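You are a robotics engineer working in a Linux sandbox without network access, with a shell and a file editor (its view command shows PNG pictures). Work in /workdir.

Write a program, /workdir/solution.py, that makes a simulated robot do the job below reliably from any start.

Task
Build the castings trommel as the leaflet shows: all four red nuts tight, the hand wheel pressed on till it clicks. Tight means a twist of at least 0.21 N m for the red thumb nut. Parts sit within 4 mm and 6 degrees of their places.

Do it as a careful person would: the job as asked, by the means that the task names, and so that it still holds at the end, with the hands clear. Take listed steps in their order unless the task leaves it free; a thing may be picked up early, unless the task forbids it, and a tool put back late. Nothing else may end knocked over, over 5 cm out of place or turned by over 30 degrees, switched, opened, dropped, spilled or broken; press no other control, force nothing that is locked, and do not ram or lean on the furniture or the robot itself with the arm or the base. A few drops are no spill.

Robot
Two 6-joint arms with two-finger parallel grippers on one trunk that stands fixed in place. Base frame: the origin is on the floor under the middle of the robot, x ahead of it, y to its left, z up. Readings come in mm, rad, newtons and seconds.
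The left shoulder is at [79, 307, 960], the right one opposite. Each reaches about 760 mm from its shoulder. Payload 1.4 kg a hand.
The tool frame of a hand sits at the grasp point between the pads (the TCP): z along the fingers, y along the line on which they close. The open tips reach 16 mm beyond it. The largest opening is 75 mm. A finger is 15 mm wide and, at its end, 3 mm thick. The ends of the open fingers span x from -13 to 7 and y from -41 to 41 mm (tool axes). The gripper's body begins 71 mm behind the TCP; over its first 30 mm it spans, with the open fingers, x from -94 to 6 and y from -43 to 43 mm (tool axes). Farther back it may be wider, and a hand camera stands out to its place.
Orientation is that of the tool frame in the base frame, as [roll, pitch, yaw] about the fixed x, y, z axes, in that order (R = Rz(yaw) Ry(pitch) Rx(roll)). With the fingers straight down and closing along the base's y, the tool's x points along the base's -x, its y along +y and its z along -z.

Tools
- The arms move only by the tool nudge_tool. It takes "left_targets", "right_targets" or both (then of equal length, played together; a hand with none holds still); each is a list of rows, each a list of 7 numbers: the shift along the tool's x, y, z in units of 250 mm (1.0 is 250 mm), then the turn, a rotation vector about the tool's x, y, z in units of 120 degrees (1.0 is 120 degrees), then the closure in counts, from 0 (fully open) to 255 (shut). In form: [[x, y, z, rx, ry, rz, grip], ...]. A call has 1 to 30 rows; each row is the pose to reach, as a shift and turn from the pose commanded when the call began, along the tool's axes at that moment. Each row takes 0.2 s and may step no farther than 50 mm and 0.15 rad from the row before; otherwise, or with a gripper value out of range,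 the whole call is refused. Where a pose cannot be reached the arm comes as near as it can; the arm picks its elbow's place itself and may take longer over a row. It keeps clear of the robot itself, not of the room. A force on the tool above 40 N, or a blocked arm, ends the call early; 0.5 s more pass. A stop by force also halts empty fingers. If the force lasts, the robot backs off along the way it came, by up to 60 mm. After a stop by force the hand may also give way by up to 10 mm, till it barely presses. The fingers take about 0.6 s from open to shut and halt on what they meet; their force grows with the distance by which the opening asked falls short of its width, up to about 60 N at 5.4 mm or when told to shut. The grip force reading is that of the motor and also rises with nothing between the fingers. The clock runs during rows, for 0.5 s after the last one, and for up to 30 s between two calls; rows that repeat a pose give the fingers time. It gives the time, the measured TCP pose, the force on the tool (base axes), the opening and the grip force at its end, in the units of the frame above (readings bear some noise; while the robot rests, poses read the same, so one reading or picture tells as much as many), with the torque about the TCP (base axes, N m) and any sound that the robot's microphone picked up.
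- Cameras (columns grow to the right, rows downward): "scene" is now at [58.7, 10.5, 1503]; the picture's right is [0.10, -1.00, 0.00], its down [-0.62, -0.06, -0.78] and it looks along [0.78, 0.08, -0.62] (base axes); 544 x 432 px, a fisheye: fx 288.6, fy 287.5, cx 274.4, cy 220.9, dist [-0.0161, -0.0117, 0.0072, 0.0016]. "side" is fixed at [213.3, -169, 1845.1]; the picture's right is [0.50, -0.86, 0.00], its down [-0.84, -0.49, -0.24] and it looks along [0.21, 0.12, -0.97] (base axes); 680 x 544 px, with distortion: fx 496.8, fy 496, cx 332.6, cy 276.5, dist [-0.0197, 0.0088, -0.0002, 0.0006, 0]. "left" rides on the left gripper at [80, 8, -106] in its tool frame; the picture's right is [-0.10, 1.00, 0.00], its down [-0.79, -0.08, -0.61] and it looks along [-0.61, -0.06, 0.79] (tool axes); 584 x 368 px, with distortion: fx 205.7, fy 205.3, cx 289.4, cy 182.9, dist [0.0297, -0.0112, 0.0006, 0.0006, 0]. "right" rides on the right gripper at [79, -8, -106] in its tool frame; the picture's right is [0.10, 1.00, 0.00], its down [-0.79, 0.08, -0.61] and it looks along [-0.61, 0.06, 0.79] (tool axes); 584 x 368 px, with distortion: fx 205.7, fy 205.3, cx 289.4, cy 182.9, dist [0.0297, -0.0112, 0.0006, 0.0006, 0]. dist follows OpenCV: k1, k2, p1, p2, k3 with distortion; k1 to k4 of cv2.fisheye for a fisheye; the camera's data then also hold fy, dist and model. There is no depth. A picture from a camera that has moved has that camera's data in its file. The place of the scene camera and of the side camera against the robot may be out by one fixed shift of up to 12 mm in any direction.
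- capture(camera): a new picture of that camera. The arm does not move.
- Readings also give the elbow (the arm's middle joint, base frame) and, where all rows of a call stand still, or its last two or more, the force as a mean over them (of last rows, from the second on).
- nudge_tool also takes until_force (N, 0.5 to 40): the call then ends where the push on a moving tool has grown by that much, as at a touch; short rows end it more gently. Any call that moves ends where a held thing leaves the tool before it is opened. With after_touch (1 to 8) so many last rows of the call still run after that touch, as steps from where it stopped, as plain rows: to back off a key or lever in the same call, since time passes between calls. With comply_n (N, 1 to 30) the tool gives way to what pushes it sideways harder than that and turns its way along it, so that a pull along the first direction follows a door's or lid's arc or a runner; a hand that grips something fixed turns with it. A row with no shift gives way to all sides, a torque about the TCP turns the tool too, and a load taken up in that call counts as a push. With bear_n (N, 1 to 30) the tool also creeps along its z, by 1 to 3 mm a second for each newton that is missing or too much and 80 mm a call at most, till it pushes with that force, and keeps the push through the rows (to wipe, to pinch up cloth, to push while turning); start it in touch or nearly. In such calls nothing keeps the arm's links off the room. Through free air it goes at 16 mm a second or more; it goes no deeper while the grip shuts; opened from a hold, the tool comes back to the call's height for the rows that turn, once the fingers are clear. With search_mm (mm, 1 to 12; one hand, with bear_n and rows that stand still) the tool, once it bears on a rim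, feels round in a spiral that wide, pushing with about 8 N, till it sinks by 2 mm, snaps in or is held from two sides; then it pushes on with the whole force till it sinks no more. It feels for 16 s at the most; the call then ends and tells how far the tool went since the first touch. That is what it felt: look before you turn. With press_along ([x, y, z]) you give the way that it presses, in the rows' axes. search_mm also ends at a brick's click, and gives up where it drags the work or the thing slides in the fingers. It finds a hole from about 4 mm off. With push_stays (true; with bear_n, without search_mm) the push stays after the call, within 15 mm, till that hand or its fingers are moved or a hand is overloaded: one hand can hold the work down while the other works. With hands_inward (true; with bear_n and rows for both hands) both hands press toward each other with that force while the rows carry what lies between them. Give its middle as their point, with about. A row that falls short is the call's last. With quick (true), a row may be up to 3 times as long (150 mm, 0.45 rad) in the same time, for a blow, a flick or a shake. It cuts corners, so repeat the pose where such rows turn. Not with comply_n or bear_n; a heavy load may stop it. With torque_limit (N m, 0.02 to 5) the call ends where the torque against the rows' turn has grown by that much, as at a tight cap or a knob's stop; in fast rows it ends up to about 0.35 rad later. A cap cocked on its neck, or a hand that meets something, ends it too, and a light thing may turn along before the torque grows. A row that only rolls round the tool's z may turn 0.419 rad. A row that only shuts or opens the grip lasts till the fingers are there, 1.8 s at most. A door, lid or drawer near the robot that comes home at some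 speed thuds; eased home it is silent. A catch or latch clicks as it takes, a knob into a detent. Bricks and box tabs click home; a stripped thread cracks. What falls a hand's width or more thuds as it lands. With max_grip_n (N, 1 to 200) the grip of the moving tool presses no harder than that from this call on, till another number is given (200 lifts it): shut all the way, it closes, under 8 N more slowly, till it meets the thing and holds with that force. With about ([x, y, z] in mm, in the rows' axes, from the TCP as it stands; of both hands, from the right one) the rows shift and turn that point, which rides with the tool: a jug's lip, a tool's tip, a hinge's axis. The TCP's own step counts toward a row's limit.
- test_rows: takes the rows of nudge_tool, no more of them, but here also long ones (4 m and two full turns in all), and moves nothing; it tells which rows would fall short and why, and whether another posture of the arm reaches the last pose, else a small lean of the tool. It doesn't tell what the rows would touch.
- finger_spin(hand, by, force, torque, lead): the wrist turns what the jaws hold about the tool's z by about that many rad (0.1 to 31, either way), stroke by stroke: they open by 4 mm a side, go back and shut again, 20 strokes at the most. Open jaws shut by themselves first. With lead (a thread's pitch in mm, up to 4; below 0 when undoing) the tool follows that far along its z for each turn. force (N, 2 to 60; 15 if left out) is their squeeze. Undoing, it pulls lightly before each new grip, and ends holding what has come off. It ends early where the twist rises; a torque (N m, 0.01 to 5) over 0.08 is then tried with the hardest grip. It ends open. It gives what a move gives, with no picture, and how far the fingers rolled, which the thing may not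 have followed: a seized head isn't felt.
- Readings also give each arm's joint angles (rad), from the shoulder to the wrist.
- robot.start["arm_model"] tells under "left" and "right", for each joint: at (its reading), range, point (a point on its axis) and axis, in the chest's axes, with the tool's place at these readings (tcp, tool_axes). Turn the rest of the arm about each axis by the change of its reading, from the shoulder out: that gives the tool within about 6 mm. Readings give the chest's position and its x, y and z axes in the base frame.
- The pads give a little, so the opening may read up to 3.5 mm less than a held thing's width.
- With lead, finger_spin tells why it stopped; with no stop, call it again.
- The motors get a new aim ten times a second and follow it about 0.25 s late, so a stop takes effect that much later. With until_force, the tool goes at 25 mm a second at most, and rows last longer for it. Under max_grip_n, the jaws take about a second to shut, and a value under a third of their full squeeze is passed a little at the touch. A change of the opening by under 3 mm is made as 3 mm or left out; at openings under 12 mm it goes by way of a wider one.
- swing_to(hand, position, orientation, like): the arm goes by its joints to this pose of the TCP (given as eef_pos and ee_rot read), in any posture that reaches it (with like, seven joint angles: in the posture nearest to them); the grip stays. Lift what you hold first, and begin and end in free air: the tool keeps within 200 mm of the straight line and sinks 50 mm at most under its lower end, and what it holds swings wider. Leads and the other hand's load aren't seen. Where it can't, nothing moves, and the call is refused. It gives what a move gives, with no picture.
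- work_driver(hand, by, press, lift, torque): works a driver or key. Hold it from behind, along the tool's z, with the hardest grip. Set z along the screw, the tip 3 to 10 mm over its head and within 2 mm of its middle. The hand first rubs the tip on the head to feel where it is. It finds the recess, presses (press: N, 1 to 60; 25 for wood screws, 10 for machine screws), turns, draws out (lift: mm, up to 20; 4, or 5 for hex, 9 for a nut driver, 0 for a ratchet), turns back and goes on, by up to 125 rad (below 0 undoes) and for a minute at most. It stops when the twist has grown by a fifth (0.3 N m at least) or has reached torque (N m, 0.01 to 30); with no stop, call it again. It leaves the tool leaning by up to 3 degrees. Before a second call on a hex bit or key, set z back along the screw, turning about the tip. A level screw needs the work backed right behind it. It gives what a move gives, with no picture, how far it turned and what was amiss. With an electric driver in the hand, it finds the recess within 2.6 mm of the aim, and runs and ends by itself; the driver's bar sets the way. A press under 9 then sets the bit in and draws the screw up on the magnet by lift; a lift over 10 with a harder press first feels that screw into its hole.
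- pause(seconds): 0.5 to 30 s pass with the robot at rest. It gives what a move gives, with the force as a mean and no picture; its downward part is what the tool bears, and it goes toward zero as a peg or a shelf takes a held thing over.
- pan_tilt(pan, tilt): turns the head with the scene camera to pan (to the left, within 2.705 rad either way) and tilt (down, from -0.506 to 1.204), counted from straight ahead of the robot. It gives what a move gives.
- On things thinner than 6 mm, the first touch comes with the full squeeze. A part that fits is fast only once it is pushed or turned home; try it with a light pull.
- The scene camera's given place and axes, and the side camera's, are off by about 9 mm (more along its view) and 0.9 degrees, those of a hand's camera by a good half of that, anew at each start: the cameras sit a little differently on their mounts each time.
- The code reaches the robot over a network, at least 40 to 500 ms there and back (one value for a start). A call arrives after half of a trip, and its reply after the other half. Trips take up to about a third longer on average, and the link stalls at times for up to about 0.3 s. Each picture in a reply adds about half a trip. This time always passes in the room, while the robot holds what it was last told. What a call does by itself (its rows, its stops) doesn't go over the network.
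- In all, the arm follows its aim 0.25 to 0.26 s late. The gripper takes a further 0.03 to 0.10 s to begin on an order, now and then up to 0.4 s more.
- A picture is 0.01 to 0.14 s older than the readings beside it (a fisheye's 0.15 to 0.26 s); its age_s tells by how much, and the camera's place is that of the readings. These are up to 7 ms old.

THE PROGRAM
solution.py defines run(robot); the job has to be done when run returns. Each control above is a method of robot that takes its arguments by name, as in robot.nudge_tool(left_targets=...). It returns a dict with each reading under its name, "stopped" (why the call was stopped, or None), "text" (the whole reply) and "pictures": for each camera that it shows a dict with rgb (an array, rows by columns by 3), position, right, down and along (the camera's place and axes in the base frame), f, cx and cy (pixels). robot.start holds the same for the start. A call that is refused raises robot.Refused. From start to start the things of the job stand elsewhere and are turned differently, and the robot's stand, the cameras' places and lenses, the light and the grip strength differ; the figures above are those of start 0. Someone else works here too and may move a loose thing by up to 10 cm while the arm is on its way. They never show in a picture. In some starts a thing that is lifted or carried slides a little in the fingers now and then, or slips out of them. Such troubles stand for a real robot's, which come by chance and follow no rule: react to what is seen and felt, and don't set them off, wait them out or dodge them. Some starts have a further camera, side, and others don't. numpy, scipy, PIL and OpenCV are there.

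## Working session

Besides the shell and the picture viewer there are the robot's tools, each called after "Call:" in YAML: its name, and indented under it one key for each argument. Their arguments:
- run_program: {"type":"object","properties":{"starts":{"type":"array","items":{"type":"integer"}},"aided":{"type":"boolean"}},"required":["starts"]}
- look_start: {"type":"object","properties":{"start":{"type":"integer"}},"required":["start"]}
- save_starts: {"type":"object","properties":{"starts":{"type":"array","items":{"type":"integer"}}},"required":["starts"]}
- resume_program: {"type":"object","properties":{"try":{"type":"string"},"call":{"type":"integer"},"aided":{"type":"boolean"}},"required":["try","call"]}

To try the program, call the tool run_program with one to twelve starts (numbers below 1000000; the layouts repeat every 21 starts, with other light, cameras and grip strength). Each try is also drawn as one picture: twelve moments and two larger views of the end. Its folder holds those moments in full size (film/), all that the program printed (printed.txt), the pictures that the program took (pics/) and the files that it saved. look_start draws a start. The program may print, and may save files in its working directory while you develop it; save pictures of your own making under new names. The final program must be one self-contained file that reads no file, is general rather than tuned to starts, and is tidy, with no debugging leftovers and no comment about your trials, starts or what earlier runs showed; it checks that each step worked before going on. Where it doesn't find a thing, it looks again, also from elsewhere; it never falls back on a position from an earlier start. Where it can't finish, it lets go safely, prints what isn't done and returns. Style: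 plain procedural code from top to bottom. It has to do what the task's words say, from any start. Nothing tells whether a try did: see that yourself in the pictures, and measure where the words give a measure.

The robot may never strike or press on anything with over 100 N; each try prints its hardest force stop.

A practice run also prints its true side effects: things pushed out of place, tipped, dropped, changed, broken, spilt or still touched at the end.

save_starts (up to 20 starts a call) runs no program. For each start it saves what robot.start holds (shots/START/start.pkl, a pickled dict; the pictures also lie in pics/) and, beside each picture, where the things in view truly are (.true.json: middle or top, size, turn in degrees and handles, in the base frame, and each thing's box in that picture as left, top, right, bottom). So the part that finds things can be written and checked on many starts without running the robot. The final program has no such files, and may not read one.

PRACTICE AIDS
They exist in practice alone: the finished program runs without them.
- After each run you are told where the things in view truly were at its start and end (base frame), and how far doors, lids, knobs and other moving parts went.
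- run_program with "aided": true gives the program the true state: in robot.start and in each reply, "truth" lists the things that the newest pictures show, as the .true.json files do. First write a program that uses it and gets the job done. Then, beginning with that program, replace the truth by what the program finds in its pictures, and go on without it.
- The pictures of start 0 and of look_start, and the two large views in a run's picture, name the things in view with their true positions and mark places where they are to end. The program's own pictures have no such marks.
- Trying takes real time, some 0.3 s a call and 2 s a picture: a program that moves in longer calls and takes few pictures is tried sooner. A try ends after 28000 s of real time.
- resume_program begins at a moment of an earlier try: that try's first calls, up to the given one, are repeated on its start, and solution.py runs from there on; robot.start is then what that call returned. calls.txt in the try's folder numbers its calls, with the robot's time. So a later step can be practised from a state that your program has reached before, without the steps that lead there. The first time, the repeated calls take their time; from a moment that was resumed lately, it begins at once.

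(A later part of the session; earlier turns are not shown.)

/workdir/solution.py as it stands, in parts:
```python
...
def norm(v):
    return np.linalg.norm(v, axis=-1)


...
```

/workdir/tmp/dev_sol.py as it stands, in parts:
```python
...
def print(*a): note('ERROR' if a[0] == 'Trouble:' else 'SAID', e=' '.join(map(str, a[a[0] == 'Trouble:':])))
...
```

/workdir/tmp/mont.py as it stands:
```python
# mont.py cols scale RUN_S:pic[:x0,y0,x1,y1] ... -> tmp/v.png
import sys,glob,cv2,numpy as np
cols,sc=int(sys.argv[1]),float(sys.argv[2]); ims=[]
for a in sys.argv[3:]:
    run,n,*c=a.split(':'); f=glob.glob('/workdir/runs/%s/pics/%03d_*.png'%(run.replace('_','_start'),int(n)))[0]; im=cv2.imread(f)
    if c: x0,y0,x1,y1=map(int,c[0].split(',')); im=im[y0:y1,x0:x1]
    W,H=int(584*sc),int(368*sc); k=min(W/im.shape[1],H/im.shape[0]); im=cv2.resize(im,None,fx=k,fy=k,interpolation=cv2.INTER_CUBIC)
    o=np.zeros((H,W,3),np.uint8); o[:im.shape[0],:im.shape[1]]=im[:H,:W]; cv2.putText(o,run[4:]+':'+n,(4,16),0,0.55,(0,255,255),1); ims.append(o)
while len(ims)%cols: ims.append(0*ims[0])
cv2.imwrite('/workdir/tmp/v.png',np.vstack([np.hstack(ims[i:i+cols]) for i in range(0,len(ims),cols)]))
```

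View /workdir/tmp/v.png

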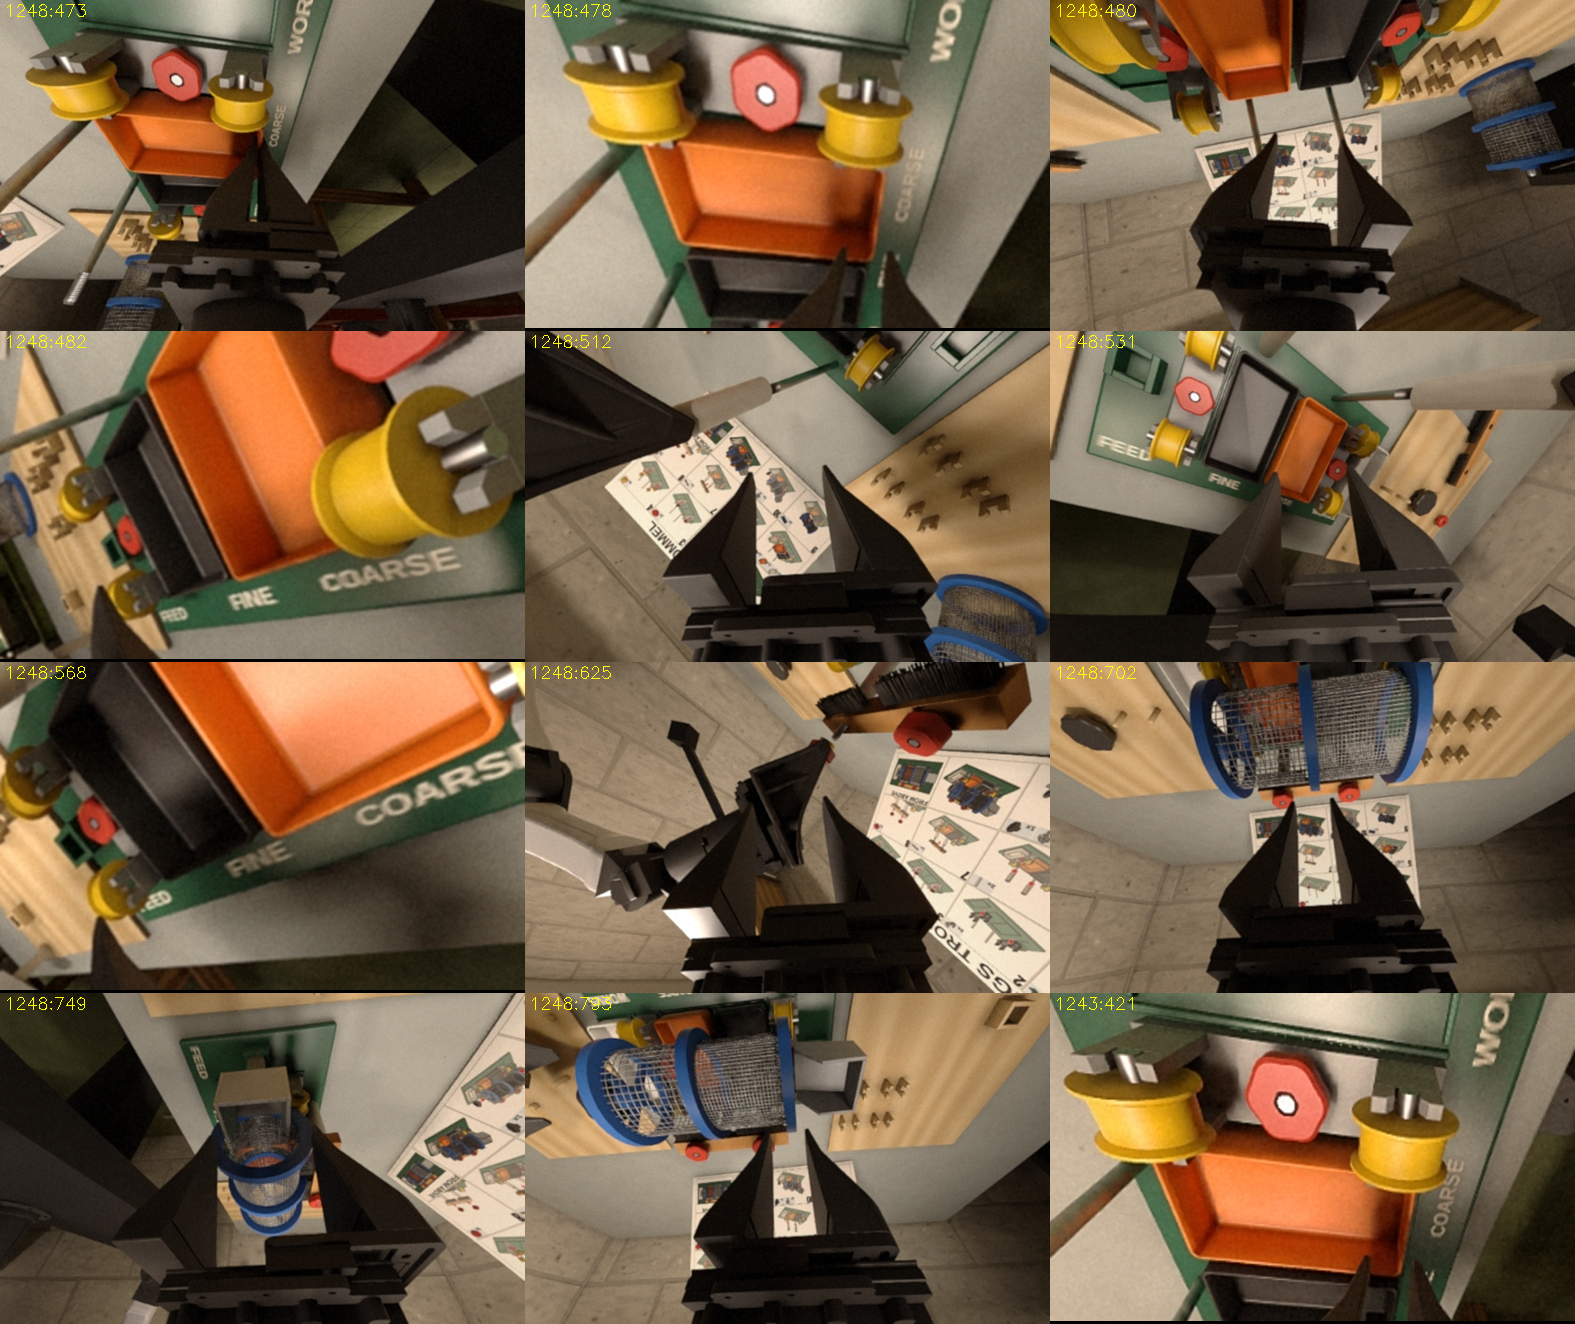

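```bash
cd /workdir && cat > tmp/meas24.py <<'E'
import numpy as np
# bed | stand post stand post | 4 rollers | black orange white | brush drum hopper   (x y z yaw)
D={1239:"415 -27 810 -90;415 58 780 -90;491 17 801 0;414 -111 780 -90;491 -72 801 0;457 -112 799 -90;458 58 799 -90;372 -111 799 -90;372 59 799 -90;415 6 770 -90;416 -61 770 90;415 -153 770 90;481 -27 856 -90;415 -38 855 0;415 98 819 -90",
1240:"417 88 810 -89;419 3 780 -89;491 135 801 0;416 174 780 -89;493 44 801 0;462 5 799 -89;459 175 799 -89;376 3 799 -89;373 174 799 -89;415 121 770 91;418 53 770 -90;420 -38 770 -89;483 89 856 -88;418 76 855 -179;414 212 819 -90",
1241:"416 67 810 -89;414 152 780 -89;490 113 801 0;416 -18 780 91;492 23 801 0;459 -17 799 -89;456 153 799 -89;374 -18 799 -89;371 152 799 -89;415 101 770 -87;416 33 770 93;419 -59 770 -87;482 68 856 -88;415 54 855 -179;413 191 819 -89",
1242:"406 169 810 -90;406 254 780 -90;481 214 801 0;407 85 780 -90;481 125 801 0;449 85 799 -90;449 253 799 -90;364 85 799 -90;364 253 799 -90;406 203 770 91;407 135 770 -90;406 43 770 90;473 169 856 91;406 156 857 26;405 293 819 -90",
1243:"414 67 810 -88;413 152 780 -88;488 114 801 0;415 -17 780 92;491 24 801 0;458 -17 799 -88;455 152 799 -89;372 -19 799 -88;370 150 799 -89;413 102 770 -88;416 33 770 92;418 -59 770 -88;480 68 856 -89;414 55 855 -179;410 192 819 -88",
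1244:"411 131 810 -89;414 45 780 -89;485 177 801 0;409 216 780 -89;488 86 801 0;456 46 799 -89;452 216 799 -89;371 43 799 -89;366 214 799 -89;409 163 770 -89;413 96 770 -89;414 3 770 91;478 132 856 -88;412 117 855 2;408 254 819 -88",
1245:"415 7 810 -91;413 -78 780 89;491 51 801 0;418 93 780 89;490 -40 801 0;455 -79 799 -91;461 91 799 -91;370 -77 799 -91;375 93 799 -91;417 42 770 -91;416 -27 770 89;413 -118 770 89;482 6 856 -90;415 -4 855 -2;417 132 819 -91",
1246:"420 23 810 -89;418 108 780 -89;494 69 801 0;421 -62 780 91;497 -21 801 0;464 -60 799 -89;461 110 799 -89;378 -61 799 -89;375 108 799 -89;420 58 770 91;421 -9 770 91;424 -102 770 -89;486 23 856 -88;420 11 855 1;417 148 819 -89",
1247:"408 66 810 -89;405 151 780 92;482 112 801 0;411 -19 780 92;485 22 801 0;453 -17 799 -88;448 153 799 -88;368 -19 799 -88;363 150 799 -88;406 100 770 -88;410 33 770 92;412 -61 770 -88;474 66 856 -88;408 54 855 -178;404 190 819 -89",
1248:"411 65 810 -89;414 -20 780 92;485 112 801 0;408 151 780 91;487 22 801 0;456 -18 799 -88;451 152 799 -89;371 -21 799 -88;366 149 799 -89;410 99 770 92;411 31 772 93;412 -62 770 -89;478 67 856 -88;411 52 855 2;407 189 819 -89",
1249:"417 16 810 -90;416 101 780 90;493 60 801 0;417 -69 780 90;492 -30 801 0;460 -69 799 -90;459 101 799 -90;375 -69 799 -90;374 101 799 -90;416 49 770 -89;417 -18 770 -89;417 -111 770 90;485 15 856 -90;417 3 855 0;417 140 819 -91",
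1250:"398 18 810 -91;400 102 780 -91;474 61 801 0;398 -68 780 -91;472 -29 801 0;440 -68 799 -91;442 102 799 -91;355 -67 799 -91;357 103 799 -91;399 53 770 88;397 -15 770 89;397 -109 770 90;465 16 856 -90;398 5 855 179;400 142 819 -91"}
N="stand post stand post roller roller roller roller black orange white brush drum hopper".split()
P=dict(stand=[(s*85,0,780) for s in(1,-1)],post=[(s*45,76,801) for s in(1,-1)],roller=[(s*85,t*42.4,799) for s in(1,-1) for t in(1,-1)],black=[(-34,0,770)],orange=[(34,0,770)],white=[(126.2,0,770)],brush=[(0,67,856)],drum=[(12,0,855)],hopper=[(-124,0,819)])
for s,t in D.items():
    A=np.array([r.split() for r in t.split(';')],float); b=A[0]; a=np.radians(b[3]); R=np.array([[np.cos(a),np.sin(a)],[-np.sin(a),np.cos(a)]])
    e=[(min(np.linalg.norm(np.r_[R@(r[:2]-b[:2]),r[2]]-p) for p in P[n]),n) for n,r in zip(N,A[1:])]
    y=[(abs((r[3]-b[3]+90)%180-90),n) for n,r in zip(N,A[1:]) if n not in('post','drum')]
    print(s,'worst shift %.1f mm (%s)'%max(e),' worst turn %.0f deg (%s)'%max(y))
E
python3 tmp/meas24.py; for s in 1240 1241 1244; do ls runs/024_start$s/pics/*.png | xargs -n1 basename | sort -n | sed -n '95,190p' | sed 's/.png//;s/_left/L/;s/_right/R/;s/_scene/S/' | tr '\n' ' '; echo; echo; done; grep -n "slipped out" -B14 -A4 solution.py | sed -n 1,120p
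```

```text
1239 worst shift 1.4 mm (stand)  worst turn 0 deg (white)
1240 worst shift 1.8 mm (roller)  worst turn 1 deg (orange)
1241 worst shift 1.6 mm (drum)  worst turn 2 deg (white)
1242 worst shift 2.2 mm (drum)  worst turn 1 deg (brush)
1243 worst shift 2.6 mm (roller)  worst turn 1 deg (roller)
1244 worst shift 2.4 mm (roller)  worst turn 1 deg (hopper)
1245 worst shift 2.1 mm (roller)  worst turn 1 deg (brush)
1246 worst shift 2.2 mm (white)  worst turn 1 deg (brush)
1247 worst shift 2.0 mm (white)  worst turn 1 deg (white)
1248 worst shift 2.1 mm (orange)  worst turn 2 deg (orange)
1249 worst shift 1.4 mm (post)  worst turn 1 deg (orange)
1250 worst shift 1.8 mm (stand)  worst turn 1 deg (white)
447R 454R 456R 461R 462S 464R 470R 472R 477R 479R 480S 482R 488R 490R 496R 497S 500L 506L 508L 510R 516L 517S 520R 526R 528R 530L 536R 537S 539R 546S 547S 548S 550R 552R 554R 560R 564R 566R 572R 574R 579R 580S 583L 589L 591L 593R 599L 601L 633S 634S 636L 638L 648S 649S 651L 653L 673L 674S 677R 683R 685R 687L 693R 696L 747L 748S 750L 757L 759L 764L 765S 767L 773L 777L 779L 785L 787L 790R 797L 800R 807R 810L 812L 818R 832L 834L 837L 

463R 465L 471R 472S 474R 480R 482R 484L 490R 491S 493R 501S 502S 503S 505R 507R 509S 510S 512R 516R 522R 524R 528R 530S 531S 533R 539R 541R 546R 547S 549R 555R 557R 559L 565R 568L 608L 609S 611S 613R 615R 617R 623R 625R 628L 636R 639L 679L 680S 682L 688L 692L 695R 703R 705R 711R 712S 715L 721L 723L 725R 731L 734R 741R 744L 747L 753R 770L 772L 774L 776L 779L 

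461L 463R 469L 470S 473R 479R 481R 484L 490R 491S 493R 499R 503R 506L 512L 514L 520L 521S 524R 530R 532R 534L 540R 543L 594L 595S 598R 604R 606R 608L 614R 617L 654L 655S 657L 664S 665S 666S 668L 670L 672L 679L 681L 687L 688S 690L 696L 698L 704L 707R 714R 717L 719L 726R 740L 743L 

1136-    if thing and thing['kind'] == 'drum':
1137-        heights = apply(plain_pose(hand, q[..., None, :] + np.eye(7, 6) / 1000) @ thing['local'], thing['shape']['centre'])[..., 2]
1138-        q = q + DRUM_WEIGHT * 1000 * (heights[..., :6] - heights[..., 6:]) / STIFFNESS
1139-    return np.clip(q, LOWEST + [0, 0, 0.3, 0, 0, 0], HIGHEST)
1140-
1141-
1142-def follow(hand, q, opening=None, stride=45.0):
1143-    rows = rows_to(hand['aim'], plain_pose(hand, aimed(hand, q)), stride)
1144-    done, thing = play([(hand, rows, hand['opening'] if opening is None else opening)]), hand['holds']
1145-    if thing and not done:
1146-        set_fingers(hand, SHUT)
1147-    if thing and hand['width'] < min(0.5 * hand['grip'], 4):
1148-        suppose(thing, thing['T'], spread(20, 20, 20, 20, 20, 20), GROUND)
1149-        thing['found'], hand['holds'] = False, None
1150:        raise RuntimeError('the ' + thing['kind'] + ' slipped out of the fingers')
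1151-    return done
1152-
1153-
1154-def together(hands, goals, stride=0.03):
```

```bash
cd /workdir && python3 tmp/mont.py 4 0.68 024_1240:539 024_1240:546:120,130,460,340 024_1240:550 024_1240:554 024_1241:493 024_1241:501:120,130,460,340 024_1241:505 024_1241:516 024_1242:511 024_1242:515 024_1242:518 024_1242:527:120,130,460,340 024_1244:657 024_1244:664:120,130,460,340 024_1244:668 024_1244:672 024_1248:705 024_1248:713:120,130,460,340 024_1248:717 024_1248:721 024_1240:601 024_1240:636 024_1240:651 024_1240:673; grep -n "^def pick_up" -A48 solution.py
```

```text
1821:def pick_up(thing, plan):
1822-    hand = plan['hand']
1823-    park(other_hand(hand))
1824-    reach_for(hand, thing, plan['tool'], plan['opening'])
1825-    set_fingers(hand, SHUT, max_grip_n=200)
1826-    if abs(hand['width'] + 1 - plan['width']) < 4:
1827-        take_hold(thing, hand, plan['G'])
1828-        skin, start = apply(thing['T'], skin_of(thing)), hand['T']
1829-        lift = next((h for h in (40, 70, 100) if gaps(skin + h * Z, 0.0, things_of(*LANDMARKS)).min() > 4), 140)
1830-        glide(hand, shifted(start, lift * Z), 8)
1831-        if (hand['T'] - start)[2, 3] > lift - 20:
1832-            return
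1833-        glide(hand, start, 8)
1834-    open_up(hand)
1835-    thing['found'] = False
1836-    raise RuntimeError('the fingers did not lift the ' + thing['kind'])
1837-
1838-
1839-def open_up(hand):
1840-    """Eases the arm, opens the fingers as far as there is room and draws them back."""
1841-    thing, hand['holds'] = hand['holds'], None
1842-    openings = np.minimum(hand['width'] + np.array([15, 12, 9, 7]), 75)
1843-    room = clearance(hand, np.array([hand['q']] * 4), openings, obstacles(), alone=True)
1844-    rows = rows_to(hand['aim'], [between(hand['aim'], plain_pose(hand, hand['q']), share) for share in (0.35, 0.6, 0.72, 0.72, 0.72, 0.72)])
1845-    opening = openings[np.minimum(room, min(room.max() - 0.3, 3)).argmax()]
1846-    if thing:
1847-        suppose(thing, thing['T'], spread(1, 1, 1.5, 1.5, 1.5, 1.5), thing)
1848-    play([(hand, rows, np.r_[np.full(len(rows) - 3, hand['opening']), np.full(3, opening)])])
1849-    clear = shifted(hand['T'], way_back(hand['T']))
1850-    if not glide(hand, clear):
1851-        glide(hand, clear)
1852-
1853-
1854-def watch(thing, view):
1855-    """Tells from the view of the hand that holds it whether the thing has slid in the fingers, or swung down."""
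1856-    hand, scene = thing['hand'], [other for other in scene_of(view['camera']) if other is not thing]
1857-    pivot, down, options = hand['T'] @ at(*PADS), hand['T'][2, 1] * hand['T'][:3, 1] - Z, []
1858-    for sink, swing, slide, turn in [(0, 0, 0.2, 0.3), (10, 0, 3, 3), (20, 0, 3, 3)] + [(0, a, 3.5, 8) for a in np.arange(-4, 5) * 16 * DEG]:
1859-        sunk = shifted(pivot, sink * down)
1860-        trial = dict(thing, T=sunk @ ry(swing) @ inv(pivot) @ thing['T'])
1861-        if abs(swing) < 20 * DEG or centre_of(trial)[2] < centre_of(thing)[2] - 4:
1862-            fit = match(view, [trial], scene + [trial], centre_of(trial), doubt(thing, view['camera']) + in_fingers(trial, hand, slide, turn), 2, 200)
1863-            T = twist(fit['d'], fit['centre']) @ trial['T']
1864-            nearer = np.ptp(norm(np.array([sunk, T @ inv(thing['T']) @ pivot])[:, :3, 3] - view['T'][:3, 3]))
1865-            unlikely = 0.07 * (slide > 1) + 0.002 * sink + 0.15 * min(norm(logr(T @ inv(thing['T']))), 0.5) + 0.02 * max(nearer - 2.5, 0)
1866-            options.append((fit['score'] - unlikely * min(2 * fit['score'], 1), T))
1867-    best = max(options, key=lambda option: option[0])
1868-    slid = best is not options[0] and best[0] > 0.22
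1869-    if slid:
```

View /workdir/tmp/v.png

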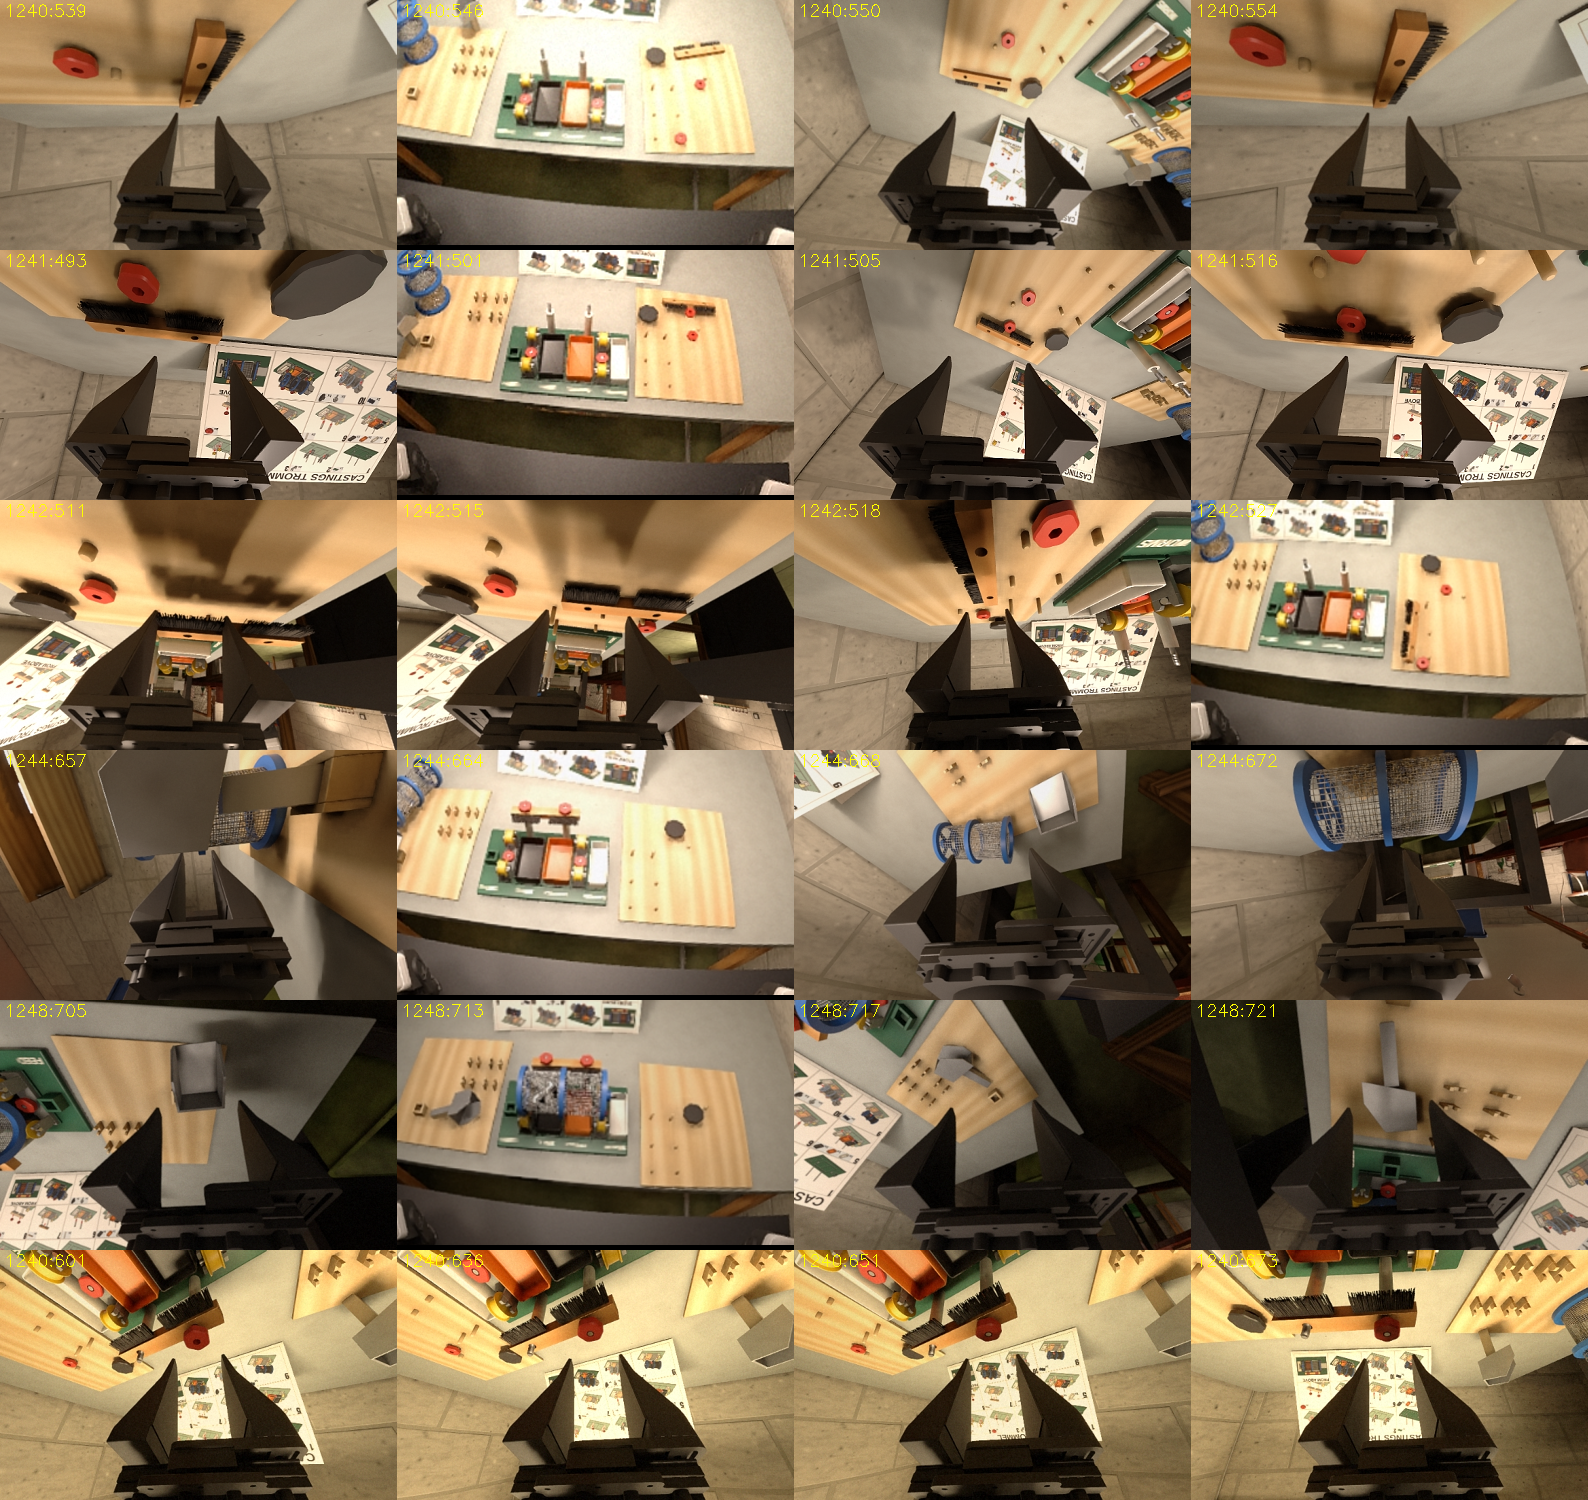

